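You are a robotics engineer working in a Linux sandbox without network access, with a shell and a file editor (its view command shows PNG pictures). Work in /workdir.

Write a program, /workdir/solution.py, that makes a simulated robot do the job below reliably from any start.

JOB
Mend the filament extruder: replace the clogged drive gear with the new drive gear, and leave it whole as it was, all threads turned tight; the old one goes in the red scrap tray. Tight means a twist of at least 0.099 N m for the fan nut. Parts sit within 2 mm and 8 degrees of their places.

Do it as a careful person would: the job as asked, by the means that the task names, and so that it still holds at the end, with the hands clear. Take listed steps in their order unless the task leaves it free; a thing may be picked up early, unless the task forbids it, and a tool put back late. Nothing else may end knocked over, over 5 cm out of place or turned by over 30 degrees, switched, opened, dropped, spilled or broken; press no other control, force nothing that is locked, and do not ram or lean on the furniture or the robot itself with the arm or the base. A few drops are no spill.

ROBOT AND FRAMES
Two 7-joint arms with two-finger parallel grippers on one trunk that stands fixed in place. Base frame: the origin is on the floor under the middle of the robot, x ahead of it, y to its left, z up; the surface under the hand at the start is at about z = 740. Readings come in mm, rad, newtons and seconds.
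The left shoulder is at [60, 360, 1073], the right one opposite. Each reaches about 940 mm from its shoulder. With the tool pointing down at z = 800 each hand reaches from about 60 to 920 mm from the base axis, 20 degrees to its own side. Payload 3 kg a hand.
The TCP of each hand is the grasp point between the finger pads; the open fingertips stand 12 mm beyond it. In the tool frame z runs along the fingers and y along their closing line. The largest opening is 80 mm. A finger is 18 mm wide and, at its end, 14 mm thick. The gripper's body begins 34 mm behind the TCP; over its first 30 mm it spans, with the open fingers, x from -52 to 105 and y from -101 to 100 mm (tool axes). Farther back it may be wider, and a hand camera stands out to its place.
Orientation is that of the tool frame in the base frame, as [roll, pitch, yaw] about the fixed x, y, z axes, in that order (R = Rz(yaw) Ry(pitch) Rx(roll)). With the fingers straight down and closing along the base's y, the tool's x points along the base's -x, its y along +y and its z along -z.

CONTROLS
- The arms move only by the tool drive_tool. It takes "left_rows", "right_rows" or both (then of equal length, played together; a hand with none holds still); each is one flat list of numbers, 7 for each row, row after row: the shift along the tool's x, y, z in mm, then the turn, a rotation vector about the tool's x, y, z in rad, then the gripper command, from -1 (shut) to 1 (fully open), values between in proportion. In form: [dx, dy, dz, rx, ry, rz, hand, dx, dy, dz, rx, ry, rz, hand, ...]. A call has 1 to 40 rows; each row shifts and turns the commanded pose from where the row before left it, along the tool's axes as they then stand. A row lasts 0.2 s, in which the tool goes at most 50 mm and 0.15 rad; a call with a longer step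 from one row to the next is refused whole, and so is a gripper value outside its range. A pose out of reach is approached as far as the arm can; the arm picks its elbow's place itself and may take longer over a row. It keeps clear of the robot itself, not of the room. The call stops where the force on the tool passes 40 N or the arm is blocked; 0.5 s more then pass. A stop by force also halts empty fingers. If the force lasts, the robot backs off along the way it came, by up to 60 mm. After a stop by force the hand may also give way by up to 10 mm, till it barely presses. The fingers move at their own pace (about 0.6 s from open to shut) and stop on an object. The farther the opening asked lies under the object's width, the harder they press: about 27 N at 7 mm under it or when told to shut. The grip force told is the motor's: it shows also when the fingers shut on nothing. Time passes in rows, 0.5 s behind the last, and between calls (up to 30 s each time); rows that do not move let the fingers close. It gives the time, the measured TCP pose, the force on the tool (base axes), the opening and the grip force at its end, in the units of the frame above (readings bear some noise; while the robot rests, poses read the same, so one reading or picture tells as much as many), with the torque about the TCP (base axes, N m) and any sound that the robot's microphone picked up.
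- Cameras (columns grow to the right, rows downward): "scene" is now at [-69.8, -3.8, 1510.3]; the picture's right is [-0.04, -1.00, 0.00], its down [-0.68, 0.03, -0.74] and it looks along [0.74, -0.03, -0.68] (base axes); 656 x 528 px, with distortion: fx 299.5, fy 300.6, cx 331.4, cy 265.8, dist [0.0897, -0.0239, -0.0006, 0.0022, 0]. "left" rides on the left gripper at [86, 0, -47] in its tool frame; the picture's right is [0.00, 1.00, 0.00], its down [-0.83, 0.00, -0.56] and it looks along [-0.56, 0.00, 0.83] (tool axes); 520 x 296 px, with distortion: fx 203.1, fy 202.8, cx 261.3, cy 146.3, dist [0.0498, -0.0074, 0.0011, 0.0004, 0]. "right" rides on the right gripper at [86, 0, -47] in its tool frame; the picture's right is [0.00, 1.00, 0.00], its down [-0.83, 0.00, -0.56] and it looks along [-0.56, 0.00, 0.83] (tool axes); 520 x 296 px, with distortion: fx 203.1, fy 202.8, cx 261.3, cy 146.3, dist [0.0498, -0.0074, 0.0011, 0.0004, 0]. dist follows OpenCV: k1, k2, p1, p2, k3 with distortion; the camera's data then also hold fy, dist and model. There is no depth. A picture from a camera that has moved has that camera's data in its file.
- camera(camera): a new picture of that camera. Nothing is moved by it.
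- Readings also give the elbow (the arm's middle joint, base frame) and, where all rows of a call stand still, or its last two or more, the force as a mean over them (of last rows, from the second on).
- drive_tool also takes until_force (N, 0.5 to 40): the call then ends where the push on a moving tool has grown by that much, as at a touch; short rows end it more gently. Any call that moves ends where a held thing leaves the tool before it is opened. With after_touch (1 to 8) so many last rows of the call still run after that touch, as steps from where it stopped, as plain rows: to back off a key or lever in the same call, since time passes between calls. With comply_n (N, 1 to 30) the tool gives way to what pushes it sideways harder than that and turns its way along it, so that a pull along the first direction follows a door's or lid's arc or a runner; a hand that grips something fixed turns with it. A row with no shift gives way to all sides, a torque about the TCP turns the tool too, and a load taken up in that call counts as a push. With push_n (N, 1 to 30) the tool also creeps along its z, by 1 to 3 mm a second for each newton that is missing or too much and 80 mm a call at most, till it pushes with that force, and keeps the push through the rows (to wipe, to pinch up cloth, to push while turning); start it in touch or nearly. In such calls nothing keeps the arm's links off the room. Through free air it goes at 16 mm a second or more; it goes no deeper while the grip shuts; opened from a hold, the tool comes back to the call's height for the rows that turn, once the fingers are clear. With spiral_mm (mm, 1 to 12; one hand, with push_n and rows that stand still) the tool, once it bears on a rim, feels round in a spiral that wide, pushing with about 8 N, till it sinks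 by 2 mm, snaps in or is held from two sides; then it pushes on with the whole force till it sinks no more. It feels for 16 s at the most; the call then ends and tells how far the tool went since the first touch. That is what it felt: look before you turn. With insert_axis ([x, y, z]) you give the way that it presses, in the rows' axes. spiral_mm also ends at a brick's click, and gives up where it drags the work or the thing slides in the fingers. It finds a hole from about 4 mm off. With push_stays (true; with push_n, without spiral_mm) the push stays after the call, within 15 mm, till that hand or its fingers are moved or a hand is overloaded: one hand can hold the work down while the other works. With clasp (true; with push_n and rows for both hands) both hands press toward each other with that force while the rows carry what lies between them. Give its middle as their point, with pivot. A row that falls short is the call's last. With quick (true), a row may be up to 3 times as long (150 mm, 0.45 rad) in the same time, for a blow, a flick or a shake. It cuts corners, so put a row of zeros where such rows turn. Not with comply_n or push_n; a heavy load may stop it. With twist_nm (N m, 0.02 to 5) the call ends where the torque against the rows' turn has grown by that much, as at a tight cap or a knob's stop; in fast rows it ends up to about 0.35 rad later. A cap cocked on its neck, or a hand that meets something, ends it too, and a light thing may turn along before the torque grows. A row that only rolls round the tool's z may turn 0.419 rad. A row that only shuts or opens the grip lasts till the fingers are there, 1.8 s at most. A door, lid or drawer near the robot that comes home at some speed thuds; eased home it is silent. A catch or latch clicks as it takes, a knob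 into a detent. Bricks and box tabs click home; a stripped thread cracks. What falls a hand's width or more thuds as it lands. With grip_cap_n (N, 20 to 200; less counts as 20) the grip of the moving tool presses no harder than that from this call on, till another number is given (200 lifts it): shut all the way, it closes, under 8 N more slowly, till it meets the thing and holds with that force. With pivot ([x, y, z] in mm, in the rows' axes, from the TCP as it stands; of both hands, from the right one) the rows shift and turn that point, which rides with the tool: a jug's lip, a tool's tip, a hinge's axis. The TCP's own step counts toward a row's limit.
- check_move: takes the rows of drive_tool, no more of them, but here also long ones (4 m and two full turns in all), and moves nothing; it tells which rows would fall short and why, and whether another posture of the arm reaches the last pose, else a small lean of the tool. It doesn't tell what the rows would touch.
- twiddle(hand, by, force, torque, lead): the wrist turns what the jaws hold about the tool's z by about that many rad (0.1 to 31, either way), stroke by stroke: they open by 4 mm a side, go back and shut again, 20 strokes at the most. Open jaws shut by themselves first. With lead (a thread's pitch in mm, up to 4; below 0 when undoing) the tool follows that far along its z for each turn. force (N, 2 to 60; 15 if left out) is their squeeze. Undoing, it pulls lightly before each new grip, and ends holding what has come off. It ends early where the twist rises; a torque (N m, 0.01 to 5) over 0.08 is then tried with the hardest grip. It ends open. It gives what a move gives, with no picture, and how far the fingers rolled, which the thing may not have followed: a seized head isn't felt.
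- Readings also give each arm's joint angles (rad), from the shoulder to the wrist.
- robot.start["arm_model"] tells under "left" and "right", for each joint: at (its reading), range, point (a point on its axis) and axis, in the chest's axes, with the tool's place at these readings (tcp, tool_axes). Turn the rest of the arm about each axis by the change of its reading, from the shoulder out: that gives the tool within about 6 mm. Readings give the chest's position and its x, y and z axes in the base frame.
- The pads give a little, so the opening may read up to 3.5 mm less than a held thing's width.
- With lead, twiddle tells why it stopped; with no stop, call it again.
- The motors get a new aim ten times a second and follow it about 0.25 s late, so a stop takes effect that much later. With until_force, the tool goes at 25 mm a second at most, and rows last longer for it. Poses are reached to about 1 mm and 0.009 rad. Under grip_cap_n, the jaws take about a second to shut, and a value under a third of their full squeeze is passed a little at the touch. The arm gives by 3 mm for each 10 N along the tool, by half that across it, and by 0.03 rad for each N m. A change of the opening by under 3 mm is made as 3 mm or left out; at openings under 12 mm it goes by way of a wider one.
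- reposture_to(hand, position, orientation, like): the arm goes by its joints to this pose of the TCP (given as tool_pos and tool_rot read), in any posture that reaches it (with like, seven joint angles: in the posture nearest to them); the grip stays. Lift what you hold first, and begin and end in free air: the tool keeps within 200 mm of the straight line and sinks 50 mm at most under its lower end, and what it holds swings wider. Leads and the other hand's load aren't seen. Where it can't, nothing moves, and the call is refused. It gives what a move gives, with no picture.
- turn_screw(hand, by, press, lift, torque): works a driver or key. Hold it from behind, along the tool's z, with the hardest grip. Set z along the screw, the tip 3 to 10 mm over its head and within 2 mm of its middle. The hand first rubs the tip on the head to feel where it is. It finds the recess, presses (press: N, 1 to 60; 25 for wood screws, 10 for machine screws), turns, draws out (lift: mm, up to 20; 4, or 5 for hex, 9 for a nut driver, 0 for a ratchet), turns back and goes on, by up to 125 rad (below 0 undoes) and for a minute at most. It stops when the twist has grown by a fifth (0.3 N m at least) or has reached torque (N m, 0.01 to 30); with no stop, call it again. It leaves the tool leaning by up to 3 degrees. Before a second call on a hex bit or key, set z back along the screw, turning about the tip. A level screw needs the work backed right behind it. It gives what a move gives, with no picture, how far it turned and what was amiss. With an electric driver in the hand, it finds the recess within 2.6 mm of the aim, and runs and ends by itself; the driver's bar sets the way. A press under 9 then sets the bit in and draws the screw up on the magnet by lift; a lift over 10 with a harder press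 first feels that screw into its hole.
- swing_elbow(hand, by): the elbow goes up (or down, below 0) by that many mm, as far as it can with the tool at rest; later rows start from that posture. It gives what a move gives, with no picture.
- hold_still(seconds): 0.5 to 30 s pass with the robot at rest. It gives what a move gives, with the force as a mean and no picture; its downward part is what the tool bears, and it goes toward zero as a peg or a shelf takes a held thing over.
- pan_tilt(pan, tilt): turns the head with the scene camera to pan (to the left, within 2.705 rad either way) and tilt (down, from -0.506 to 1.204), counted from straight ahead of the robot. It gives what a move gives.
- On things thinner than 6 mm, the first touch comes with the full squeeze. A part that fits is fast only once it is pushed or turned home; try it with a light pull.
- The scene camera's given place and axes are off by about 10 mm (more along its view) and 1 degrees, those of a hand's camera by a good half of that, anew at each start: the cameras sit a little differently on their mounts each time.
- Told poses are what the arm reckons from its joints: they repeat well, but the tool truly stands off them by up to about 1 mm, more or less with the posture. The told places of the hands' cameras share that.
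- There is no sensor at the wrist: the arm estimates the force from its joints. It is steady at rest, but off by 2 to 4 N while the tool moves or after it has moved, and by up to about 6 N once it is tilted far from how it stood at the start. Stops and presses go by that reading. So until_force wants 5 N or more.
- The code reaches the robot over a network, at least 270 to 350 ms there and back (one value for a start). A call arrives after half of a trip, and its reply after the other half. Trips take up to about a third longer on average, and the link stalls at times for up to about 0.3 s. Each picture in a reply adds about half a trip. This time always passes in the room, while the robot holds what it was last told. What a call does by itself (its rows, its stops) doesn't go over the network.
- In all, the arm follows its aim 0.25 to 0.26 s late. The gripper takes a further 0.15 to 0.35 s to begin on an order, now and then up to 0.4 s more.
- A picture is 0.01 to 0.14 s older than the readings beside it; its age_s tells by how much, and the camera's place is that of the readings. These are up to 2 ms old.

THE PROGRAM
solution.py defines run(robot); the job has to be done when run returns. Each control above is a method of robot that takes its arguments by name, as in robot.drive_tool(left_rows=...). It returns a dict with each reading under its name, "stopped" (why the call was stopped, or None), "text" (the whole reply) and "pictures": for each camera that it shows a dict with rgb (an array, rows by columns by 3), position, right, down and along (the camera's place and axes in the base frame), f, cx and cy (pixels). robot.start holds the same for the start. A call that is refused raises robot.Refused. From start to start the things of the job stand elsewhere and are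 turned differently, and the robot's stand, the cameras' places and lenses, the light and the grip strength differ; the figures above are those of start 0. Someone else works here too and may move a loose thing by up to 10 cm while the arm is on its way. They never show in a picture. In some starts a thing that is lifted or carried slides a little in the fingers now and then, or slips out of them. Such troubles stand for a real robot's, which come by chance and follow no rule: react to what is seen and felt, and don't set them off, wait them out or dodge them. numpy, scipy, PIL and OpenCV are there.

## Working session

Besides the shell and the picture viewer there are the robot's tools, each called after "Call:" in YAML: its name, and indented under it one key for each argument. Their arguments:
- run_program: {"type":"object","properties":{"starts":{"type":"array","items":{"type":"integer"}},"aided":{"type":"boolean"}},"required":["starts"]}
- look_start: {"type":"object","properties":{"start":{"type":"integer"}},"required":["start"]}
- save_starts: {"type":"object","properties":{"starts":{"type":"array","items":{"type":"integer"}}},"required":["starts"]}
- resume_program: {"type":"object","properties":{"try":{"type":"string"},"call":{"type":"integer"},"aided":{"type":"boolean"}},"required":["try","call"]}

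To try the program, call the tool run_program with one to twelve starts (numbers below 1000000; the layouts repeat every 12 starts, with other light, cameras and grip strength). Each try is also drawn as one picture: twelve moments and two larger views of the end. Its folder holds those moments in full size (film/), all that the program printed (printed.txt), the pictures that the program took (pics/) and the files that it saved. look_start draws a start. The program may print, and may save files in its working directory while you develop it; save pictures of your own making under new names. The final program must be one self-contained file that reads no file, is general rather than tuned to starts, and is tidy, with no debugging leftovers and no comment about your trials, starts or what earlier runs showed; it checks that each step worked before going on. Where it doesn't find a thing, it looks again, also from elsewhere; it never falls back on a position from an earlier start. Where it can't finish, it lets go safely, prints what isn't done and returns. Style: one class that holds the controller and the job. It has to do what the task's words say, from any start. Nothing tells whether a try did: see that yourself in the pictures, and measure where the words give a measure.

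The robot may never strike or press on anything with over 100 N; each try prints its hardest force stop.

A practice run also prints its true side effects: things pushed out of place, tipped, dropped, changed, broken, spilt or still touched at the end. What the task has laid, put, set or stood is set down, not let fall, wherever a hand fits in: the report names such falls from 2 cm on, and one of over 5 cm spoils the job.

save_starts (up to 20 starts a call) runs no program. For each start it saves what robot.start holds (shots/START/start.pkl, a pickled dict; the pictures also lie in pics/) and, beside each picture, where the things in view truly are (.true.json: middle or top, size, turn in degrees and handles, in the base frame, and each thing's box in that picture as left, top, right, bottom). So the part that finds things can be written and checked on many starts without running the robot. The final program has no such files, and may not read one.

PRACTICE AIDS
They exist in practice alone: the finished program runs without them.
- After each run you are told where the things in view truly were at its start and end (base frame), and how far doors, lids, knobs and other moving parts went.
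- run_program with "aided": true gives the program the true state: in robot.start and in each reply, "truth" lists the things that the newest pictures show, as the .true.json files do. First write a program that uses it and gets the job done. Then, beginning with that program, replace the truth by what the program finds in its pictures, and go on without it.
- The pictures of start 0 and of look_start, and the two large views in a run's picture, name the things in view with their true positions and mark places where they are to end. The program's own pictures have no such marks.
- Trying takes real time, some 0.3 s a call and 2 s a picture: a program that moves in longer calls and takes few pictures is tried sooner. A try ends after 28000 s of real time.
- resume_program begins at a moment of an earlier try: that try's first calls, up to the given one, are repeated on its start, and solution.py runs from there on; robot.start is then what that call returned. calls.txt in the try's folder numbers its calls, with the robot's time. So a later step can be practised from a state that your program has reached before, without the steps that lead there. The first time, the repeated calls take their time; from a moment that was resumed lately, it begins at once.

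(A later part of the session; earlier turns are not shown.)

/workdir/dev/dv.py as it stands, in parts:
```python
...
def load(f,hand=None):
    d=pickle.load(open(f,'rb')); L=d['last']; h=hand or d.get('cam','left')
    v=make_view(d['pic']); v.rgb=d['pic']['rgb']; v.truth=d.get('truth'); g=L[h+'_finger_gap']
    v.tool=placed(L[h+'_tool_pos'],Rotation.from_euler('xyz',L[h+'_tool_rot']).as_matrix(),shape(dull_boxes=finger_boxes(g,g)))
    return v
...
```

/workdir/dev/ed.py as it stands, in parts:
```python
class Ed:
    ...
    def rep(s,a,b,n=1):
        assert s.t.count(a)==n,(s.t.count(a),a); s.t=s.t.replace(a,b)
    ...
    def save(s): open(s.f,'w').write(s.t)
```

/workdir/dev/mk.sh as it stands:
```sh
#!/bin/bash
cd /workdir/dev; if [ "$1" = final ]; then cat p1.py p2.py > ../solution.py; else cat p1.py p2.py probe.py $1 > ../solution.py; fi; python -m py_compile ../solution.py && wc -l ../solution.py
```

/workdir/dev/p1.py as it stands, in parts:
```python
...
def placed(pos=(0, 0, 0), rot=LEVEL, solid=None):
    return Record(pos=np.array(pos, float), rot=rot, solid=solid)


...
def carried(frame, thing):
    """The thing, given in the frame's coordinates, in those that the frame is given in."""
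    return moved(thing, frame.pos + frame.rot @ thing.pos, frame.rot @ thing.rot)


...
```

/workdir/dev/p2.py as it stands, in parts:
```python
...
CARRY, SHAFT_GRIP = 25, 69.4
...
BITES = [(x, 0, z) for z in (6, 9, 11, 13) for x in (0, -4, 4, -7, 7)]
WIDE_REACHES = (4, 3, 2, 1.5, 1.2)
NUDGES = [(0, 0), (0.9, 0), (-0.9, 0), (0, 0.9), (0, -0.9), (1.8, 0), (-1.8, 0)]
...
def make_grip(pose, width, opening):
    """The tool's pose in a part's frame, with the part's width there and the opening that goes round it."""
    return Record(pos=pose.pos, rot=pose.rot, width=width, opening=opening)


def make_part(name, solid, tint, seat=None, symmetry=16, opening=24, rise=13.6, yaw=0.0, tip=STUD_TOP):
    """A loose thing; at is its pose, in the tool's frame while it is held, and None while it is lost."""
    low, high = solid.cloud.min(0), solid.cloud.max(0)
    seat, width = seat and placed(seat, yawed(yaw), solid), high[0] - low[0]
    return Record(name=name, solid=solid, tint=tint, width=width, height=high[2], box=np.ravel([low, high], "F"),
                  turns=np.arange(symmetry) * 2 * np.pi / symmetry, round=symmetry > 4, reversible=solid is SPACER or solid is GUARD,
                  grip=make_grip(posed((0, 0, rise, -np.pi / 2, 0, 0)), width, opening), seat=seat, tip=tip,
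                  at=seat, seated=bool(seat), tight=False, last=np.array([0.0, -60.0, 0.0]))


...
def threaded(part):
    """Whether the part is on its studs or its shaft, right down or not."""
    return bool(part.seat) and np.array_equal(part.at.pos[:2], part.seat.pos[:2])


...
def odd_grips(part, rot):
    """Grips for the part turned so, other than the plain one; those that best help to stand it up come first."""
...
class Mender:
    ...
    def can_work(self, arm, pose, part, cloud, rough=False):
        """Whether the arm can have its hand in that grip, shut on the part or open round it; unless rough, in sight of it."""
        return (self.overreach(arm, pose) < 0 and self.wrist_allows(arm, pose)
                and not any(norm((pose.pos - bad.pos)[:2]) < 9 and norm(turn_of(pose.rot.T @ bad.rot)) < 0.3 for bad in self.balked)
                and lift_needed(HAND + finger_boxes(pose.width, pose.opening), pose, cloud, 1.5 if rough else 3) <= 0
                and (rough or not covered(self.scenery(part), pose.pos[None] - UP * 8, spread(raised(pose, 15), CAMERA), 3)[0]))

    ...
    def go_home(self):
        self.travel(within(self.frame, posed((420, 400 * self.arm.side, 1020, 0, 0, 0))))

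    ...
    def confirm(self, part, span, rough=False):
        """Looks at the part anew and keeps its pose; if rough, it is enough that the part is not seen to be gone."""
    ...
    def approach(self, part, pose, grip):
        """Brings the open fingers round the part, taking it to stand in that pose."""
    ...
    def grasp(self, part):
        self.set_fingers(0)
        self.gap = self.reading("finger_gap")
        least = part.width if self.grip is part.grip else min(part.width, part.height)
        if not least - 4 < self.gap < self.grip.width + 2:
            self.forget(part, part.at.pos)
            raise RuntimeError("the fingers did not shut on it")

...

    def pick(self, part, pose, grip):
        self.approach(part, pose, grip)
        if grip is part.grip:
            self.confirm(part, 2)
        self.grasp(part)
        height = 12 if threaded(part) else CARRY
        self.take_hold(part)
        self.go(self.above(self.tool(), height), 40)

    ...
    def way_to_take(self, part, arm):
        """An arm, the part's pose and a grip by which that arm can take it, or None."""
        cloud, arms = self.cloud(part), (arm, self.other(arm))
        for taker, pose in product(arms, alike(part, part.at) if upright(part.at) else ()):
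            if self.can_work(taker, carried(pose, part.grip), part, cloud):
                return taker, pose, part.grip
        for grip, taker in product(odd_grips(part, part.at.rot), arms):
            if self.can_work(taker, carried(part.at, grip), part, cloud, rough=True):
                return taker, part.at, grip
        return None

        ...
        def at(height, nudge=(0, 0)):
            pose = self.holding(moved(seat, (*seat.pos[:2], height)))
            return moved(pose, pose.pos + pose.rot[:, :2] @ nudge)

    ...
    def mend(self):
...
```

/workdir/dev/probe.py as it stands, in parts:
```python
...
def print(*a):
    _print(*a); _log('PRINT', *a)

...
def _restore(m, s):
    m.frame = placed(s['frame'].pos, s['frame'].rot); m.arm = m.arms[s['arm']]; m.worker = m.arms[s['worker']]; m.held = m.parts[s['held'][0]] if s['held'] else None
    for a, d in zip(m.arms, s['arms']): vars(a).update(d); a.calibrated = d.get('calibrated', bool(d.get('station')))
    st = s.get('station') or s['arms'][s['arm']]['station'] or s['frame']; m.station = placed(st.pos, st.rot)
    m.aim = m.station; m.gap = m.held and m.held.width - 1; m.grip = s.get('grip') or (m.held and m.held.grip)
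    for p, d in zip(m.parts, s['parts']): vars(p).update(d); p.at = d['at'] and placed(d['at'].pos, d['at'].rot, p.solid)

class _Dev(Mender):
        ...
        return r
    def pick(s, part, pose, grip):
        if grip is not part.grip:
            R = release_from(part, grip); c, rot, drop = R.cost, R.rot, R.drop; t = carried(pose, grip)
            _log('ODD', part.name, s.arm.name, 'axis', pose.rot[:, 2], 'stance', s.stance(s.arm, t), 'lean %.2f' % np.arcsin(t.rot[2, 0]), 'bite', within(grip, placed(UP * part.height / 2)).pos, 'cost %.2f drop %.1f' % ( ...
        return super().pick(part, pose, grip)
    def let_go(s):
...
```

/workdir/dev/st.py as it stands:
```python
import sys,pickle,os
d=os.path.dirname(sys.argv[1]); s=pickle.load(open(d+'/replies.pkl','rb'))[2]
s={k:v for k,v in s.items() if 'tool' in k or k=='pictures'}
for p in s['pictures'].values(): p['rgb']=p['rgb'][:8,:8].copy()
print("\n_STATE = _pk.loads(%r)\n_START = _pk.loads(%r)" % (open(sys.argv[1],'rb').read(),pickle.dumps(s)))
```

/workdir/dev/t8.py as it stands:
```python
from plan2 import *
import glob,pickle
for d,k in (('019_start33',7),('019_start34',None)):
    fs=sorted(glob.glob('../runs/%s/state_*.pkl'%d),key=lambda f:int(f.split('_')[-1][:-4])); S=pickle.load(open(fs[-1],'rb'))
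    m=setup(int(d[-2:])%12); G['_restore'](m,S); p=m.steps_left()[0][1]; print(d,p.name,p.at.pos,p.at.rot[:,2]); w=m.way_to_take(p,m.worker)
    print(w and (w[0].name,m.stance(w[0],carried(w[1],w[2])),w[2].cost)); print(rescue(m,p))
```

```bash
cd /workdir/dev; cp p2.py old/p2_020.py; cp p1.py old/p1_020.py; cat ed.py; python - <<'E'
from ed import Ed
e=Ed('p2.py')
e.rep('''def make_part(name''','''def sidestepped(grip, aside):
    """The grip with the hand off to one side and wider open, so that one finger sweeps the part to the middle."""
    return make_grip(carried(grip, placed((0, aside, 0))), grip.width, grip.opening + 2 * abs(aside)) if aside else grip


def make_part(name''')
e.rep('''    def pick(self, part, pose, grip):
        self.approach(part, pose, grip)
        if grip is part.grip:
            self.confirm(part, 2)
        self.grasp(part)
        height = 12 if threaded(part) else CARRY
''','''    def pick(self, part, pose, grip, aside=0):
        self.approach(part, pose, sidestepped(grip, aside))
        if grip is part.grip:
            self.confirm(part, 2)
        self.grasp(part)
        self.grip, height = grip, 12 if threaded(part) else CARRY
''')
e.rep('''        """An arm, the part's pose and a grip by which that arm can take it, or None."""''','''        """An arm, the part's pose, a grip by which that arm can take it and the sidestep for that, or None."""''')
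e.rep('''                return taker, pose, part.grip
        for grip, taker in product(odd_grips(part, part.at.rot), arms):
            if self.can_work(taker, carried(part.at, grip), part, cloud, rough=True):
                return taker, part.at, grip
''','''                return taker, pose, part.grip, 0
        for aside, grip, taker in product(SIDESTEPS, odd_grips(part, part.at.rot), arms):
            wide = carried(part.at, sidestepped(grip, aside))
            if wide.opening <= 80 and self.can_work(taker, wide, part, cloud, rough=True):
                return taker, part.at, grip, aside
''')
e.rep('''WIDE_REACHES = (4''','''SIDESTEPS = (0, 14, -14, 28, -28)
WIDE_REACHES = (4''')
e.save()
e=Ed('probe.py')
e.rep('def pick(s, part, pose, grip):','def pick(s, part, pose, grip, aside=0):')
e.rep("'release axis z %.2f' % rot[2, 2])","'release axis z %.2f' % rot[2, 2], 'aside', aside)")
e.rep('return super().pick(part, pose, grip)','return super().pick(part, pose, grip, aside)')
e.save()
E
./mk.sh; cat plan2.py | head -50; time python t8.py
```

```text
class Ed:
    def __init__(s,f): s.f=f; s.t=open(f).read()
    def rep(s,a,b,n=1):
        assert s.t.count(a)==n,(s.t.count(a),a); s.t=s.t.replace(a,b)
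    def cut(s,a,b,new):
        assert s.t.count(a)==1,(s.t.count(a),a); i=s.t.index(a); j=s.t.index(b,i+1) if b else len(s.t); s.t=s.t[:i]+new+s.t[j:]
    def save(s): open(s.f,'w').write(s.t)
1402 ../solution.py
from plan import *
def rescue(m,p):
    out=[]
    for k in range(6):
        w=m.way_to_take(p,m.worker)
        if not w: return out+['NOPICK']
        if w[2] is p.grip: return out+['ok'+w[0].name[0]]
        m.arm=w[0]; hold(m,p,w[2]); R=release_from(p,w[2])
        try: s=m.free_spot(m.arm)
        except RuntimeError: m.held=None; return out+['NOSPOT']
        m.held=None; mid=spread(s,UP*p.height/2); rot=s.rot@R.rot.T@R.rest
        if p.reversible and rot[2,2]<-.9: rot=LEVEL
        p.at=resting(p,mid*(1,1,0),rot); out.append('%s%.1f'%(m.arm.name[0],R.cost))
    return out+['LOOP']
if __name__=='__main__':
  rng=np.random.default_rng(int(sys.argv[1])); T=time.time()
  while time.time()-T<float(sys.argv[2]):
    l=rng.integers(12); m=setup(l); home=m.new_gear.at; park(m); m.old_gear.at=None; m.old_gear.seated=False
    for p in m.rebuild:
        frm=p.at.pos.copy(); cloud=m.cloud(p)
        while True:
            spot=frm*rng.uniform(0.25,1)+np.r_[rng.normal(size=2)*22,0]; spot[2]=floor_under(spot)
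            tip=rng.choice([np.pi/2,np.pi/2,np.pi,0]) if p.round and p.solid is not GEAR else np.pi/2 if p.round else rng.choice([0,0,np.pi])
            if p.reversible and tip==np.pi: tip=0
            p.at=resting(p,spot,yawed(rng.uniform(0,6.3))@turned((tip,0,0))); pts=spread(p.at,p.solid.cloud)
            if norm(cloud[:,None,:2]-pts[None,::3,:2],axis=2).min()>2 and not m.in_tray(spot) and norm(spot[:2])>30: break
        t=time.time(); r=rescue(m,p); print(l,p.name,spot[:2].round().astype(int).tolist(),'tip %.1f'%tip,p.at.rot[:2,2].round(1) if r[0]=='NOPICK' else '',r,'%.0fs'%(time.time()-t),flush=True)
        m.arm=m.worker; p.at=p.seat; p.seated=True
019_start33 clogged gear [  5.38 -38.09   3.15] [ 0.02 -0.01  1.  ]
None
['NOPICK']
019_start34 spacer [-15.18  34.27   0.01] [0. 0. 1.]
('right', array([-15.18,  43.72,  16.36,   1.57,  -0.2 ,  -0.  ]), np.float64(0.345006823140134))
['r0.0', 'okl']
real	2m3.067s
user	2m2.498s
sys	0m0.078s
```

```bash
cd /workdir/dev; ls ../runs/019_start34/state_41*; cat > x1.py <<'E'

def _experiment(m):
    _restore(m, _STATE)
    m.find_station = lambda: None
    m.mend(); m.go_home()
E
python st.py ../runs/019_start34/state_412.pkl > /tmp/st.py; ./mk.sh "/tmp/st.py x1.py"; sed -n 410,414p ../runs/019_start34/calls.txt | cut -c1-150
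```

```text
../runs/019_start34/state_412.pkl
../runs/019_start34/state_417.pkl
1410 ../solution.py
410 856.9 s drive_tool
411 858.7 s drive_tool
412 859.0 s camera
413 864.2 s drive_tool
414 868.0 s drive_tool
```

Call:
resume_program:
  try: "019_start34"
  call: 412
  aided: true

```text
start 34: the program ran to its end; ended at 1308 s after 205 calls; force stops 0; side effects: none; picture: runs/020_start34/film.png
truly, at the start (base frame, mm): new drive gear middle [566.0, -53.0, 758.0], turned -118.0 degrees; heat sink middle [665.0, 30.0, 816.0], turned -90.0 degrees; nylon spacer middle [680.0, 14.0, 827.0], turned -90.0 degrees; nylon spacer middle [649.0, 45.0, 827.0], turned -90.0 degrees; cooling fan middle [665.0, 30.0, 837.0], turned -90.0 degrees; fan guard middle [665.0, 30.0, 844.0], turned -90.0 degrees; fan nut middle [680.0, 14.0, 853.0], turned -90.0 degrees; fan nut middle [649.0, 45.0, 853.0], turned -90.0 degrees; red scrap tray top [727.0, -100.0, 752.0], turned 165.0 degrees; scrap tray middle [727.0, -100.0, 759.0], turned 165.0 degrees; extruder motor middle [640.0, 19.0, 801.0], turned -90.0 degrees; teal kit board middle [705.0, 30.0, 762.0], turned -90.0 degrees
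truly, at the end (base frame, mm): new drive gear middle [663.0, 30.0, 798.0], turned -67.0 degrees; heat sink middle [663.0, 30.0, 816.0], turned -90.0 degrees; nylon spacer middle [679.0, 14.0, 827.0], turned -105.0 degrees; nylon spacer middle [648.0, 46.0, 827.0], turned 121.0 degrees; cooling fan middle [663.0, 29.0, 837.0], turned -90.0 degrees; fan guard middle [663.0, 29.0, 844.0], turned -90.0 degrees; fan nut middle [678.0, 14.0, 853.0], turned -114.0 degrees; fan nut middle [648.0, 45.0, 853.0], turned -48.0 degrees; clogged drive gear middle [707.0, -97.0, 762.0], turned -67.0 degrees; red scrap tray top [725.0, -100.0, 752.0], turned 165.0 degrees
The extruder is mended.
```

```bash
cd /workdir/runs; ls | tail -3; grep -E "STEP|PRINT|ODD|EXAMINE|recog|seat|SEAT|SLID" 020_start34/log.txt | cut -c1-230
```

```text
019_start41
019_start42
020_start34
STEP put_on spacer call 0 t 0 cpu 2
ODD spacer right axis [0. 0. 1.] stance [-15.18  43.72  16.36   1.57  -0.2   -0.  ] lean 0.20 bite [ 7. -0. 13.] cost 0.03 drop 0.0 release axis z 1.00 aside 28
ODDREL spacer stance [ -76.77 -228.8    17.89   -1.17    0.2     0.08] joints [0.22 0.58 0.06 2.14 0.4  0.48 1.08]
    EXAMINE spacer [ -74.92 -219.14   -0.  ] call 23 cpu 3 span 10.974334584121431 slant -0.71 0.052 0.0 worth 1.31
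    recog spacer pos [ -80.31 -218.32    0.  ] axis [0. 0. 1.] yaw -0.00 score 0.64 n 118 tint 1.00 TRUE d [ 0.2 -1.  -0.2] yaw 121.0 tilt 0 z [748.0, 758.0]
  41 t974 check_seat.face.travel l [647.8, 21.1, 882.0] F [-1.6, -0.6, 0.3] g 79.7 0.0 q7 -0.693 
    seat spacer pos [-15.53  15.51  73.27] axis [0. 0. 1.] yaw 0.00 score 0.44 n 47 tint 1.00 TRUE d [ 0.5 -0.6  0.7] yaw 121.0 tilt 0 z [822.0, 832.0]
STEP put_on fan call 42 t 974.5 cpu 31
  59 t1003 check_seat.face.travel l [663.7, 4.8, 891.7] F [-1.8, -0.1, 0.7] g 80.0 0.1 q7 -0.712 
    seat fan pos [ 0.1  -0.48 84.03] axis [ 0. -0.  1.] yaw -0.00 score 0.61 n 251 tint 0.99 TRUE d [0.  0.3 0.2] yaw -90.0 tilt 0 z [832.0, 842.0]
STEP put_on fan guard call 60 t 1003.0 cpu 32
  77 t1032 check_seat.face.travel l [663.7, 5.5, 896.8] F [-1.7, -0.9, 1.3] g 80.0 0.1 q7 -0.714 
    seat fan guard pos [ 0.47 -0.25 94.09] axis [ 0. -0.  1.] yaw 0.00 score 0.74 n 305 tint 0.95 TRUE d [-0.3 -0.1 -0.4] yaw -90.0 tilt 0 z [842.0, 847.0]
STEP put_on fan nut call 78 t 1032.2 cpu 33
  140 t1164 check_seat.face.travel l [702.1, 5.5, 909.4] F [-2.8, -0.8, 0.6] g 80.0 0.0 q7 0.354 
    seat fan nut pos [ 15.3  -15.56  98.36] axis [-0. -0.  1.] yaw 0.00 score 0.60 n 75 tint 0.83 TRUE d [-0.4 -0.5  0.6] yaw -114.0 tilt 0 z [847.0, 860.0]
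STEP put_on fan nut call 141 t 1163.7 cpu 34
  203 t1301 check_seat.face.travel l [670.7, 37.0, 909.1] F [-2.0, -0.8, 0.5] g 79.5 0.0 q7 0.349 
    seat fan nut pos [-15.49  15.52  99.07] axis [0. 0. 1.] yaw 0.00 score 0.49 n 75 tint 0.89 TRUE d [ 0.6 -0.9  0. ] yaw -48.0 tilt 0 z [847.0, 860.0]
PRINT The extruder is mended.
```

View /workdir/runs/020_start34/film.png

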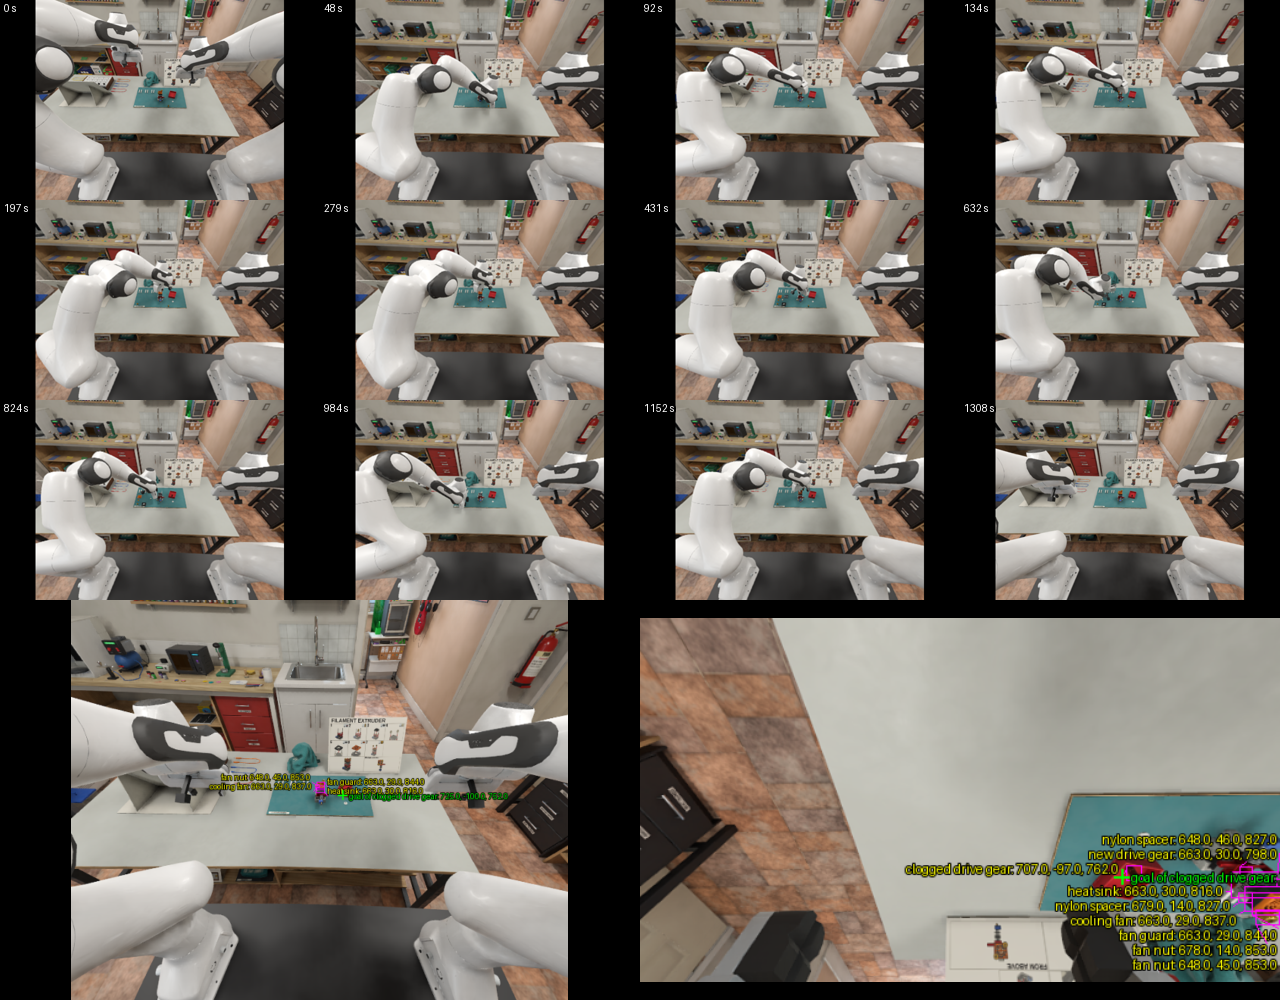

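```bash
cd /workdir/dev; ./mk.sh inj.py
```

```text
1426 ../solution.py
```

Call:
run_program:
  starts: [43,44,45,46,47,48,49,50,51,52,53,54]
  aided: true

```text
start 43: the program ran to its end; ended at 1967 s after 752 calls; force stops 0; side effects: none; picture: runs/021_start43/film.png
truly, at the start (base frame, mm): new drive gear middle [674.0, -184.0, 758.0], turned -147.0 degrees; heat sink middle [715.0, 30.0, 816.0], turned -90.0 degrees; nylon spacer middle [730.0, 14.0, 827.0], turned -90.0 degrees; nylon spacer middle [699.0, 45.0, 827.0], turned -90.0 degrees; cooling fan middle [715.0, 30.0, 837.0], turned -90.0 degrees; fan guard middle [715.0, 30.0, 844.0], turned -90.0 degrees; fan nut middle [730.0, 14.0, 853.0], turned -90.0 degrees; fan nut middle [699.0, 45.0, 853.0], turned -90.0 degrees; red scrap tray top [785.0, -150.0, 752.0], turned -90.0 degrees; extruder motor middle [690.0, 19.0, 801.0], turned -90.0 degrees; teal kit board middle [755.0, 30.0, 762.0], turned -90.0 degrees; scrap tray middle [785.0, -150.0, 759.0], turned -90.0 degrees
truly, at the end (base frame, mm): new drive gear middle [714.0, 30.0, 798.0], turned -102.0 degrees; heat sink middle [714.0, 30.0, 816.0], turned 90.0 degrees; nylon spacer middle [729.0, 15.0, 827.0], turned -97.0 degrees; nylon spacer middle [699.0, 46.0, 827.0], turned -90.0 degrees; cooling fan middle [714.0, 31.0, 837.0], turned -90.0 degrees; fan guard middle [714.0, 30.0, 844.0], turned -90.0 degrees; fan nut middle [730.0, 15.0, 853.0], turned -103.0 degrees; fan nut middle [699.0, 46.0, 853.0], turned 70.0 degrees; clogged drive gear middle [784.0, -150.0, 762.0], turned -125.0 degrees; red scrap tray top [784.0, -150.0, 752.0], turned -90.0 degrees
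fan nut: it slipped out of the fingers
fan: it slipped out of the fingers
clogged gear: it slipped out of the fingers
heat sink: it slipped out of the fingers
heat sink: it slipped out of the fingers
heat sink: it slipped out of the fingers
fan nut: it slipped out of the fingers
The extruder is mended.

start 44: the program ran to its end; ended at 1137 s after 563 calls; force stops 0; side effects: none; picture: runs/021_start44/film.png
truly, at the start (base frame, mm): new drive gear middle [659.0, 100.0, 758.0], turned -73.0 degrees; heat sink middle [715.0, 30.0, 816.0], turned -90.0 degrees; nylon spacer middle [699.0, 45.0, 827.0], turned -90.0 degrees; cooling fan middle [715.0, 30.0, 837.0], turned -90.0 degrees; fan guard middle [715.0, 30.0, 844.0], turned -90.0 degrees; fan nut middle [730.0, 14.0, 853.0], turned -90.0 degrees; fan nut middle [699.0, 45.0, 853.0], turned -90.0 degrees; red scrap tray top [794.0, -92.0, 752.0], turned 70.0 degrees; extruder motor middle [690.0, 19.0, 801.0], turned -90.0 degrees; scrap tray middle [794.0, -92.0, 759.0], turned 70.0 degrees
truly, at the end (base frame, mm): new drive gear middle [714.0, 30.0, 798.0], turned -27.0 degrees; heat sink middle [714.0, 30.0, 816.0], turned -90.0 degrees; nylon spacer middle [729.0, 15.0, 827.0], turned -90.0 degrees; nylon spacer middle [699.0, 45.0, 827.0], turned -90.0 degrees; cooling fan middle [714.0, 30.0, 837.0], turned -91.0 degrees; fan guard middle [714.0, 29.0, 844.0], turned -90.0 degrees; fan nut middle [729.0, 14.0, 853.0], turned -14.0 degrees; fan nut middle [698.0, 45.0, 853.0], turned -124.0 degrees; clogged drive gear middle [793.0, -93.0, 762.0], turned -134.0 degrees; red scrap tray top [793.0, -92.0, 752.0], turned 70.0 degrees
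fan guard: it slipped out of the fingers
spacer: it slipped out of the fingers
fan guard: it slipped out of the fingers
The extruder is mended.

start 45: the program ran to its end; ended at 1570 s after 626 calls; force stops 0; side effects: none; picture: runs/021_start45/film.png
truly, at the start (base frame, mm): new drive gear middle [621.0, -3.0, 758.0], turned 160.0 degrees; heat sink middle [715.0, 130.0, 816.0], turned -90.0 degrees; nylon spacer middle [730.0, 114.0, 827.0], turned -90.0 degrees; nylon spacer middle [699.0, 145.0, 827.0], turned -90.0 degrees; cooling fan middle [715.0, 130.0, 837.0], turned -90.0 degrees; fan guard middle [715.0, 130.0, 844.0], turned -90.0 degrees; fan nut middle [730.0, 114.0, 853.0], turned -90.0 degrees; fan nut middle [699.0, 145.0, 853.0], turned -90.0 degrees; red scrap tray top [736.0, -22.0, 752.0], turned 92.0 degrees; scrap tray middle [736.0, -22.0, 759.0], turned 92.0 degrees; extruder motor middle [690.0, 119.0, 801.0], turned -90.0 degrees
truly, at the end (base frame, mm): new drive gear middle [714.0, 130.0, 798.0], turned -155.0 degrees; heat sink middle [714.0, 130.0, 816.0], turned -90.0 degrees; nylon spacer middle [730.0, 115.0, 827.0], turned -91.0 degrees; nylon spacer middle [698.0, 146.0, 827.0], turned -89.0 degrees; cooling fan middle [714.0, 131.0, 837.0], turned -90.0 degrees; fan guard middle [714.0, 130.0, 844.0], turned -90.0 degrees; fan nut middle [729.0, 115.0, 853.0], turned -119.0 degrees; fan nut middle [698.0, 146.0, 853.0], turned -42.0 degrees; clogged drive gear middle [735.0, -23.0, 762.0], turned -134.0 degrees; red scrap tray top [735.0, -22.0, 752.0], turned 93.0 degrees
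new gear: the new gear is not where it was
heat sink: it slipped out of the fingers
The extruder is mended.

start 46: the program ran to its end; ended at 1113 s after 556 calls; force stops 0; side effects: none; picture: runs/021_start46/film.png
truly, at the start (base frame, mm): new drive gear middle [566.0, -53.0, 758.0], turned -118.0 degrees; heat sink middle [665.0, 30.0, 816.0], turned -90.0 degrees; nylon spacer middle [680.0, 14.0, 827.0], turned -90.0 degrees; nylon spacer middle [649.0, 45.0, 827.0], turned -90.0 degrees; cooling fan middle [665.0, 30.0, 837.0], turned -90.0 degrees; fan guard middle [665.0, 30.0, 844.0], turned -90.0 degrees; fan nut middle [680.0, 14.0, 853.0], turned -90.0 degrees; fan nut middle [649.0, 45.0, 853.0], turned -90.0 degrees; red scrap tray top [727.0, -100.0, 752.0], turned 165.0 degrees; extruder motor middle [640.0, 19.0, 801.0], turned -90.0 degrees; teal kit board middle [705.0, 30.0, 762.0], turned -90.0 degrees; scrap tray middle [727.0, -100.0, 759.0], turned 165.0 degrees
truly, at the end (base frame, mm): new drive gear middle [664.0, 30.0, 798.0], turned -75.0 degrees; heat sink middle [664.0, 30.0, 816.0], turned -90.0 degrees; nylon spacer middle [679.0, 15.0, 827.0], turned 91.0 degrees; nylon spacer middle [648.0, 45.0, 827.0], turned 114.0 degrees; cooling fan middle [664.0, 30.0, 837.0], turned -90.0 degrees; fan guard middle [664.0, 30.0, 844.0], turned -90.0 degrees; fan nut middle [679.0, 14.0, 853.0], turned -26.0 degrees; fan nut middle [648.0, 45.0, 853.0], turned -154.0 degrees; clogged drive gear middle [709.0, -97.0, 762.0], turned -67.0 degrees; red scrap tray top [726.0, -100.0, 752.0], turned 165.0 degrees
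spacer: it slipped out of the fingers
spacer: it slipped out of the fingers
fan: it slipped out of the fingers
The extruder is mended.

start 47: the program ran to its end; ended at 991 s after 496 calls; force stops 0; side effects: none; picture: runs/021_start47/film.png
truly, at the start (base frame, mm): new drive gear middle [637.0, 73.0, 758.0], turned -43.0 degrees; heat sink middle [715.0, 180.0, 816.0], turned -90.0 degrees; nylon spacer middle [730.0, 164.0, 827.0], turned -90.0 degrees; nylon spacer middle [699.0, 195.0, 827.0], turned -90.0 degrees; cooling fan middle [715.0, 180.0, 837.0], turned -90.0 degrees; fan guard middle [715.0, 180.0, 844.0], turned -90.0 degrees; fan nut middle [730.0, 164.0, 853.0], turned -90.0 degrees; fan nut middle [699.0, 195.0, 853.0], turned -90.0 degrees; clogged drive gear middle [715.0, 180.0, 799.0], turned -90.0 degrees; red scrap tray top [744.0, -21.0, 752.0], turned -45.0 degrees; scrap tray middle [744.0, -21.0, 759.0], turned -45.0 degrees; extruder motor middle [690.0, 169.0, 801.0], turned -90.0 degrees; teal kit board middle [755.0, 180.0, 762.0], turned -90.0 degrees
truly, at the end (base frame, mm): heat sink middle [715.0, 180.0, 816.0], turned -90.0 degrees; nylon spacer middle [699.0, 195.0, 827.0], turned -90.0 degrees; cooling fan middle [714.0, 180.0, 837.0], turned -90.0 degrees; fan guard middle [714.0, 179.0, 844.0], turned -90.0 degrees; fan nut middle [730.0, 164.0, 853.0], turned -32.0 degrees; fan nut middle [699.0, 195.0, 853.0], turned -45.0 degrees; clogged drive gear middle [743.0, -21.0, 762.0], turned -136.0 degrees; red scrap tray top [744.0, -21.0, 752.0], turned -45.0 degrees; extruder motor middle [689.0, 169.0, 801.0], turned -90.0 degrees
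heat sink: it slipped out of the fingers
spacer: the spacer is not where it was
fan nut: it slipped out of the fingers
The extruder is mended.

start 48: the program ran to its end; ended at 1374 s after 626 calls; force stops 0; side effects: none; picture: runs/021_start48/film.png
truly, at the start (base frame, mm): new drive gear middle [662.0, 105.0, 758.0], turned -27.0 degrees; heat sink middle [765.0, 130.0, 816.0], turned -90.0 degrees; nylon spacer middle [780.0, 114.0, 827.0], turned -90.0 degrees; nylon spacer middle [749.0, 145.0, 827.0], turned -90.0 degrees; cooling fan middle [765.0, 130.0, 837.0], turned -90.0 degrees; fan guard middle [765.0, 130.0, 844.0], turned -90.0 degrees; fan nut middle [780.0, 114.0, 853.0], turned -90.0 degrees; fan nut middle [749.0, 145.0, 853.0], turned -90.0 degrees; red scrap tray top [809.0, -56.0, 752.0], turned 110.0 degrees; extruder motor middle [740.0, 119.0, 801.0], turned -90.0 degrees; scrap tray middle [809.0, -56.0, 759.0], turned 110.0 degrees; teal kit board middle [805.0, 130.0, 762.0], turned -90.0 degrees
truly, at the end (base frame, mm): new drive gear middle [764.0, 129.0, 798.0], turned 39.0 degrees; heat sink middle [763.0, 130.0, 816.0], turned 90.0 degrees; nylon spacer middle [779.0, 114.0, 827.0], turned -90.0 degrees; nylon spacer middle [748.0, 145.0, 827.0], turned 92.0 degrees; cooling fan middle [763.0, 130.0, 837.0], turned -90.0 degrees; fan guard middle [763.0, 129.0, 844.0], turned -90.0 degrees; fan nut middle [779.0, 114.0, 853.0], turned -11.0 degrees; fan nut middle [748.0, 145.0, 853.0], turned 12.0 degrees; clogged drive gear middle [799.0, -60.0, 762.0], turned 135.0 degrees; red scrap tray top [808.0, -57.0, 752.0], turned 110.0 degrees
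fan nut: it slipped out of the fingers
fan: it slipped out of the fingers
spacer: it slipped out of the fingers
heat sink: the heat sink is not where it was
spacer: it slipped out of the fingers
fan nut: it slipped out of the fingers
The extruder is mended.

start 49: the program ran to its end; ended at 686 s after 324 calls; force stops 0; side effects: none; picture: runs/021_start49/film.png
truly, at the start (base frame, mm): new drive gear middle [735.0, 122.0, 758.0], turned 157.0 degrees; heat sink middle [765.0, 30.0, 816.0], turned -90.0 degrees; nylon spacer middle [780.0, 14.0, 827.0], turned -90.0 degrees; nylon spacer middle [749.0, 45.0, 827.0], turned -90.0 degrees; cooling fan middle [765.0, 30.0, 837.0], turned -90.0 degrees; fan guard middle [765.0, 30.0, 844.0], turned -90.0 degrees; fan nut middle [780.0, 14.0, 853.0], turned -90.0 degrees; fan nut middle [749.0, 45.0, 853.0], turned -90.0 degrees; clogged drive gear middle [765.0, 30.0, 799.0], turned -90.0 degrees; red scrap tray top [769.0, -177.0, 752.0], turned -134.0 degrees; scrap tray middle [769.0, -177.0, 759.0], turned -134.0 degrees; extruder motor middle [740.0, 19.0, 801.0], turned -90.0 degrees; teal kit board middle [805.0, 30.0, 762.0], turned -90.0 degrees
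truly, at the end (base frame, mm): new drive gear middle [880.0, -9.0, 754.0], turned 39.0 degrees; heat sink middle [685.0, -61.0, 753.0], turned -157.0 degrees; nylon spacer middle [784.0, 130.0, 753.0], turned -90.0 degrees; nylon spacer middle [743.0, 209.0, 753.0], turned -90.0 degrees; cooling fan middle [684.0, 188.0, 753.0], turned -90.0 degrees; fan guard middle [794.0, 249.0, 750.0], turned -90.0 degrees; fan nut middle [734.0, 251.0, 754.0], turned -85.0 degrees; fan nut middle [685.0, 249.0, 754.0], turned 129.0 degrees; clogged drive gear middle [768.0, -179.0, 762.0], turned -135.0 degrees; red scrap tray top [768.0, -178.0, 752.0], turned -134.0 degrees
spacer: it slipped out of the fingers
new gear: it slipped out of the fingers
new gear: no hand can take it as it lies
new gear: no hand can take it as it lies
new gear: no hand can take it as it lies
new gear: no hand can take it as it lies
new gear: no hand can take it as it lies
new gear: no hand can take it as it lies
new gear: no hand can take it as it lies
Giving up: the new gear keeps failing. Not done: find new gear, put on new gear, put on heat sink, put on spacer, put on spacer, put on fan, put on fan guard, put on fan nut, put on fan nut.

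start 50: the program ran to its end; ended at 1260 s after 599 calls; force stops 0; side effects: none; picture: runs/021_start50/film.png
truly, at the start (base frame, mm): new drive gear middle [616.0, -11.0, 758.0], turned -48.0 degrees; heat sink middle [715.0, -20.0, 816.0], turned -90.0 degrees; nylon spacer middle [730.0, -36.0, 827.0], turned -90.0 degrees; nylon spacer middle [699.0, -5.0, 827.0], turned -90.0 degrees; cooling fan middle [715.0, -20.0, 837.0], turned -90.0 degrees; fan guard middle [715.0, -20.0, 844.0], turned -90.0 degrees; fan nut middle [730.0, -36.0, 853.0], turned -90.0 degrees; fan nut middle [699.0, -5.0, 853.0], turned -90.0 degrees; clogged drive gear middle [715.0, -20.0, 799.0], turned -90.0 degrees; red scrap tray top [706.0, -225.0, 752.0], turned -152.0 degrees; scrap tray middle [706.0, -225.0, 759.0], turned -152.0 degrees; extruder motor middle [690.0, -31.0, 801.0], turned -90.0 degrees; teal kit board middle [755.0, -20.0, 762.0], turned -90.0 degrees
truly, at the end (base frame, mm): new drive gear middle [713.0, -20.0, 798.0], turned -147.0 degrees; heat sink middle [713.0, -19.0, 816.0], turned -90.0 degrees; nylon spacer middle [729.0, -35.0, 827.0], turned -71.0 degrees; nylon spacer middle [697.0, -4.0, 827.0], turned -91.0 degrees; cooling fan middle [713.0, -19.0, 837.0], turned -90.0 degrees; fan guard middle [714.0, -19.0, 844.0], turned -90.0 degrees; fan nut middle [728.0, -35.0, 853.0], turned 23.0 degrees; fan nut middle [698.0, -4.0, 853.0], turned -24.0 degrees; clogged drive gear middle [705.0, -225.0, 762.0], turned -141.0 degrees; red scrap tray top [704.0, -225.0, 752.0], turned -152.0 degrees; scrap tray middle [704.0, -225.0, 759.0], turned -152.0 degrees
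fan guard: it slipped out of the fingers
spacer: it slipped out of the fingers
clogged gear: it slipped out of the fingers
new gear: it slipped out of the fingers
new gear: no hand can take it as it lies
new gear: it slipped out of the fingers
heat sink: it slipped out of the fingers
The extruder is mended.

start 51: the program ran to its end; ended at 1589 s after 660 calls; force stops 0; side effects: none; picture: runs/021_start51/film.png
truly, at the start (base frame, mm): new drive gear middle [664.0, -64.0, 758.0], turned -164.0 degrees; heat sink middle [715.0, 30.0, 816.0], turned -90.0 degrees; nylon spacer middle [699.0, 45.0, 827.0], turned -90.0 degrees; cooling fan middle [715.0, 30.0, 837.0], turned -90.0 degrees; fan guard middle [715.0, 30.0, 844.0], turned -90.0 degrees; fan nut middle [730.0, 14.0, 853.0], turned -90.0 degrees; fan nut middle [699.0, 45.0, 853.0], turned -90.0 degrees; red scrap tray top [746.0, -99.0, 752.0], turned -125.0 degrees; scrap tray middle [746.0, -99.0, 759.0], turned -125.0 degrees; extruder motor middle [690.0, 19.0, 801.0], turned -90.0 degrees
truly, at the end (base frame, mm): new drive gear middle [714.0, 30.0, 798.0], turned -143.0 degrees; heat sink middle [714.0, 30.0, 816.0], turned 90.0 degrees; nylon spacer middle [729.0, 14.0, 827.0], turned 68.0 degrees; nylon spacer middle [698.0, 46.0, 827.0], turned -96.0 degrees; cooling fan middle [713.0, 30.0, 837.0], turned -90.0 degrees; fan guard middle [713.0, 30.0, 844.0], turned -90.0 degrees; fan nut middle [729.0, 14.0, 853.0], turned 133.0 degrees; fan nut middle [698.0, 45.0, 853.0], turned 159.0 degrees; clogged drive gear middle [740.0, -96.0, 762.0], turned -94.0 degrees; red scrap tray top [745.0, -99.0, 752.0], turned -125.0 degrees
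spacer: it slipped out of the fingers
heat sink: it slipped out of the fingers
fan nut: it slipped out of the fingers
The extruder is mended.

start 52: the program ran to its end; ended at 1030 s after 533 calls; force stops 0; side effects: none; picture: runs/021_start52/film.png
truly, at the start (base frame, mm): new drive gear middle [566.0, -12.0, 758.0], turned -110.0 degrees; heat sink middle [665.0, 130.0, 816.0], turned -90.0 degrees; nylon spacer middle [680.0, 114.0, 827.0], turned -90.0 degrees; nylon spacer middle [649.0, 145.0, 827.0], turned -90.0 degrees; cooling fan middle [665.0, 130.0, 837.0], turned -90.0 degrees; fan guard middle [665.0, 130.0, 844.0], turned -90.0 degrees; fan nut middle [680.0, 114.0, 853.0], turned -90.0 degrees; fan nut middle [649.0, 145.0, 853.0], turned -90.0 degrees; red scrap tray top [664.0, -77.0, 752.0], turned 52.0 degrees; scrap tray middle [664.0, -77.0, 759.0], turned 52.0 degrees; extruder motor middle [640.0, 119.0, 801.0], turned -90.0 degrees; teal kit board middle [705.0, 130.0, 762.0], turned -90.0 degrees; red patch lead middle [801.0, 577.0, 742.0]
truly, at the end (base frame, mm): new drive gear middle [664.0, 130.0, 798.0], turned -65.0 degrees; heat sink middle [663.0, 130.0, 816.0], turned -90.0 degrees; nylon spacer middle [679.0, 114.0, 827.0], turned -90.0 degrees; nylon spacer middle [648.0, 145.0, 827.0], turned -81.0 degrees; cooling fan middle [664.0, 130.0, 837.0], turned -90.0 degrees; fan guard middle [663.0, 130.0, 844.0], turned -90.0 degrees; fan nut middle [679.0, 114.0, 853.0], turned 138.0 degrees; fan nut middle [648.0, 145.0, 853.0], turned 93.0 degrees; clogged drive gear middle [663.0, -77.0, 762.0], turned -135.0 degrees; red scrap tray top [663.0, -77.0, 752.0], turned 52.0 degrees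; extruder motor middle [638.0, 119.0, 801.0], turned -90.0 degrees
spacer: it slipped out of the fingers
spacer: it slipped out of the fingers
The extruder is mended.

start 53: the program ran to its end; ended at 1144 s after 547 calls; force stops 0; side effects: none; picture: runs/021_start53/film.png
truly, at the start (base frame, mm): new drive gear middle [648.0, -102.0, 758.0], turned 151.0 degrees; heat sink middle [715.0, 80.0, 816.0], turned -90.0 degrees; nylon spacer middle [699.0, 95.0, 827.0], turned -90.0 degrees; cooling fan middle [715.0, 80.0, 837.0], turned -90.0 degrees; fan guard middle [715.0, 80.0, 844.0], turned -90.0 degrees; fan nut middle [730.0, 64.0, 853.0], turned -90.0 degrees; fan nut middle [699.0, 95.0, 853.0], turned -90.0 degrees; red scrap tray top [785.0, -100.0, 752.0], turned -90.0 degrees; extruder motor middle [690.0, 69.0, 801.0], turned -90.0 degrees; teal kit board middle [755.0, 80.0, 762.0], turned -90.0 degrees; scrap tray middle [785.0, -100.0, 759.0], turned -90.0 degrees
truly, at the end (base frame, mm): new drive gear middle [712.0, 79.0, 798.0], turned -162.0 degrees; heat sink middle [713.0, 80.0, 816.0], turned -90.0 degrees; nylon spacer middle [727.0, 64.0, 827.0], turned -89.0 degrees; nylon spacer middle [697.0, 95.0, 827.0], turned -90.0 degrees; cooling fan middle [712.0, 79.0, 837.0], turned -90.0 degrees; fan guard middle [712.0, 79.0, 844.0], turned 90.0 degrees; fan nut middle [728.0, 64.0, 853.0], turned -49.0 degrees; fan nut middle [697.0, 95.0, 853.0], turned -49.0 degrees; clogged drive gear middle [783.0, -101.0, 762.0], turned -133.0 degrees; red scrap tray top [782.0, -101.0, 752.0], turned -90.0 degrees
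fan nut: it slipped out of the fingers
fan: it slipped out of the fingers
fan guard: it slipped out of the fingers
The extruder is mended.

start 54: the program ran to its end; ended at 1425 s after 636 calls; force stops 0; side effects: none; picture: runs/021_start54/film.png
truly, at the start (base frame, mm): new drive gear middle [620.0, -147.0, 758.0], turned 153.0 degrees; heat sink middle [715.0, 30.0, 816.0], turned -90.0 degrees; nylon spacer middle [730.0, 14.0, 827.0], turned -90.0 degrees; nylon spacer middle [699.0, 45.0, 827.0], turned -90.0 degrees; cooling fan middle [715.0, 30.0, 837.0], turned -90.0 degrees; fan guard middle [715.0, 30.0, 844.0], turned -90.0 degrees; fan nut middle [730.0, 14.0, 853.0], turned -90.0 degrees; fan nut middle [699.0, 45.0, 853.0], turned -90.0 degrees; red scrap tray top [825.0, 21.0, 752.0], turned -65.0 degrees; extruder motor middle [690.0, 19.0, 801.0], turned -90.0 degrees
truly, at the end (base frame, mm): new drive gear middle [714.0, 30.0, 798.0], turned -162.0 degrees; heat sink middle [714.0, 29.0, 816.0], turned -90.0 degrees; nylon spacer middle [729.0, 14.0, 827.0], turned -131.0 degrees; nylon spacer middle [698.0, 45.0, 827.0], turned -90.0 degrees; cooling fan middle [714.0, 29.0, 837.0], turned -91.0 degrees; fan guard middle [714.0, 30.0, 844.0], turned -89.0 degrees; fan nut middle [729.0, 14.0, 853.0], turned -104.0 degrees; fan nut middle [698.0, 45.0, 853.0], turned -112.0 degrees; clogged drive gear middle [826.0, 20.0, 762.0], turned -178.0 degrees; red scrap tray top [823.0, 20.0, 752.0], turned -65.0 degrees
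fan nut: it slipped out of the fingers
The extruder is mended.
```

```bash
cd /workdir/runs; grep -E "STEP|PRINT|ODD|EXAMINE|recog|INJECT|SLID|GONE" 021_start49/log.txt | tail -42 | head -24 | cut -c1-200; cat > /tmp/creep.py <<'E'
import pickle,sys,numpy as np
for d in sys.argv[1:]:
    f=open(d+'/states.pkl','rb'); S=[]
    try:
        while True: S.append(pickle.load(f))
    except EOFError: pass
    T={}
    for l in open(d+'/calls.txt'):
        p=l.split(); T[int(p[0])]=float(p[1])
    S=[(n,s) for n,s in S if n>16]; p0=S[0][1]['station'].pos
    print(d,' '.join('%d:%.1f'%(T.get(n,0),(s['station'].pos-p0)[0]) for n,s in S[::4]))
E
python /tmp/creep.py 021_start53 021_start47 021_start50
```

```text
    recog spacer pos [ 19.96 101.08  -0.  ] axis [-0.  0.  1.] yaw 0.00 score 0.63 n 119 tint 1.00 TRUE d [ 0.3 -1.3 -0.1] yaw -90.0 tilt 0 z [748.0, 758.0]
STEP take_off heat sink call 210 t 427.9 cpu 26
STEP scrap clogged gear call 224 t 455.9 cpu 27
STEP put_on new gear call 259 t 524.9 cpu 33
INJECT new gear at [ -5.35  14.09 138.05] lean 0.00
PRINT new gear: it slipped out of the fingers
STEP find new gear call 272 t 554.5 cpu 33
    EXAMINE new gear [122.86 -43.89   0.  ] call 280 cpu 3 span 10.913680604755656 slant -1.339 0.227 0.0 worth 0.98
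    recog new gear pos [109.22 -29.79   5.83] axis [ 0.64 -0.77 -0.  ] yaw 0.70 score 0.38 n 159 tint 0.95 TRUE d [ 0.8 -0.7  0.4] yaw 39.0 tilt 90 z [745.0, 763.0]
STEP put_on new gear call 280 t 569.6 cpu 38
PRINT new gear: no hand can take it as it lies
STEP find new gear call 281 t 574.9 cpu 38
    EXAMINE new gear [120.61 -39.95   0.  ] call 287 cpu 3 span 10.913680604755656 slant -1.021 0.54 0.0 worth 1.03
    recog new gear pos [109.46 -29.84   5.83] axis [ 0.62 -0.78  0.  ] yaw 0.67 score 0.42 n 158 tint 0.95 TRUE d [ 0.4 -0.9  0.3] yaw 39.0 tilt 90 z [745.0, 763.0]
STEP put_on new gear call 287 t 586.2 cpu 42
PRINT new gear: no hand can take it as it lies
STEP find new gear call 288 t 591.5 cpu 42
    EXAMINE new gear [120.34 -40.2   -0.  ] call 294 cpu 3 span 10.913680604755656 slant -1.021 0.547 0.0 worth 1.01
    recog new gear pos [109.44 -29.89   5.83] axis [ 0.64 -0.77 -0.  ] yaw 0.70 score 0.39 n 158 tint 0.96 TRUE d [ 0.1 -0.8  0.4] yaw 39.0 tilt 90 z [745.0, 763.0]
STEP put_on new gear call 294 t 603.5 cpu 45
PRINT new gear: no hand can take it as it lies
STEP find new gear call 295 t 609.0 cpu 46
    EXAMINE new gear [120.31 -40.37   0.  ] call 301 cpu 3 span 10.913680604755656 slant -1.025 0.552 0.0 worth 1.02
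    recog new gear pos [109.47 -29.88   5.83] axis [ 0.62 -0.78 -0.  ] yaw 0.67 score 0.41 n 158 tint 0.94 TRUE d [ 0.6 -0.6  0.7] yaw 39.0 tilt 90 z [745.0, 763.0]
021_start53 47:0.0 65:0.2 191:0.1 324:-0.5 354:-0.5 377:-0.5 400:-0.6 423:-0.5 445:-0.4 469:-0.2 497:0.0 528:0.0 557:-0.2 588:-1.2 619:-1.5 649:-1.6 679:-2.0 724:-2.0 764:-2.0 797:-1.6 829:-1.6 857:-1.8 1000:-1.6 1137:-1.6
021_start47 48:0.0 65:-0.3 190:-0.1 309:-0.0 332:-0.2 354:-0.2 377:-0.3 399:-0.5 430:-0.1 479:0.0 501:0.0 525:0.1 559:-0.1 578:-0.2 607:0.2 636:0.2 668:0.1 697:0.0 722:0.0 866:0.2
021_start50 45:0.0 65:-0.0 191:-0.2 313:-1.3 348:-0.9 385:-0.8 408:-0.7 439:-0.8 463:-0.5 486:-0.8 508:-0.7 535:-0.7 562:-0.7 590:-0.7 630:-1.1 657:-1.4 686:-0.9 725:-0.6 750:-0.5 773:-0.6 835:-0.9 866:-0.6 896:-0.4 925:-0.7 955:-0.6 984:-0.4 1125:-1.1
```

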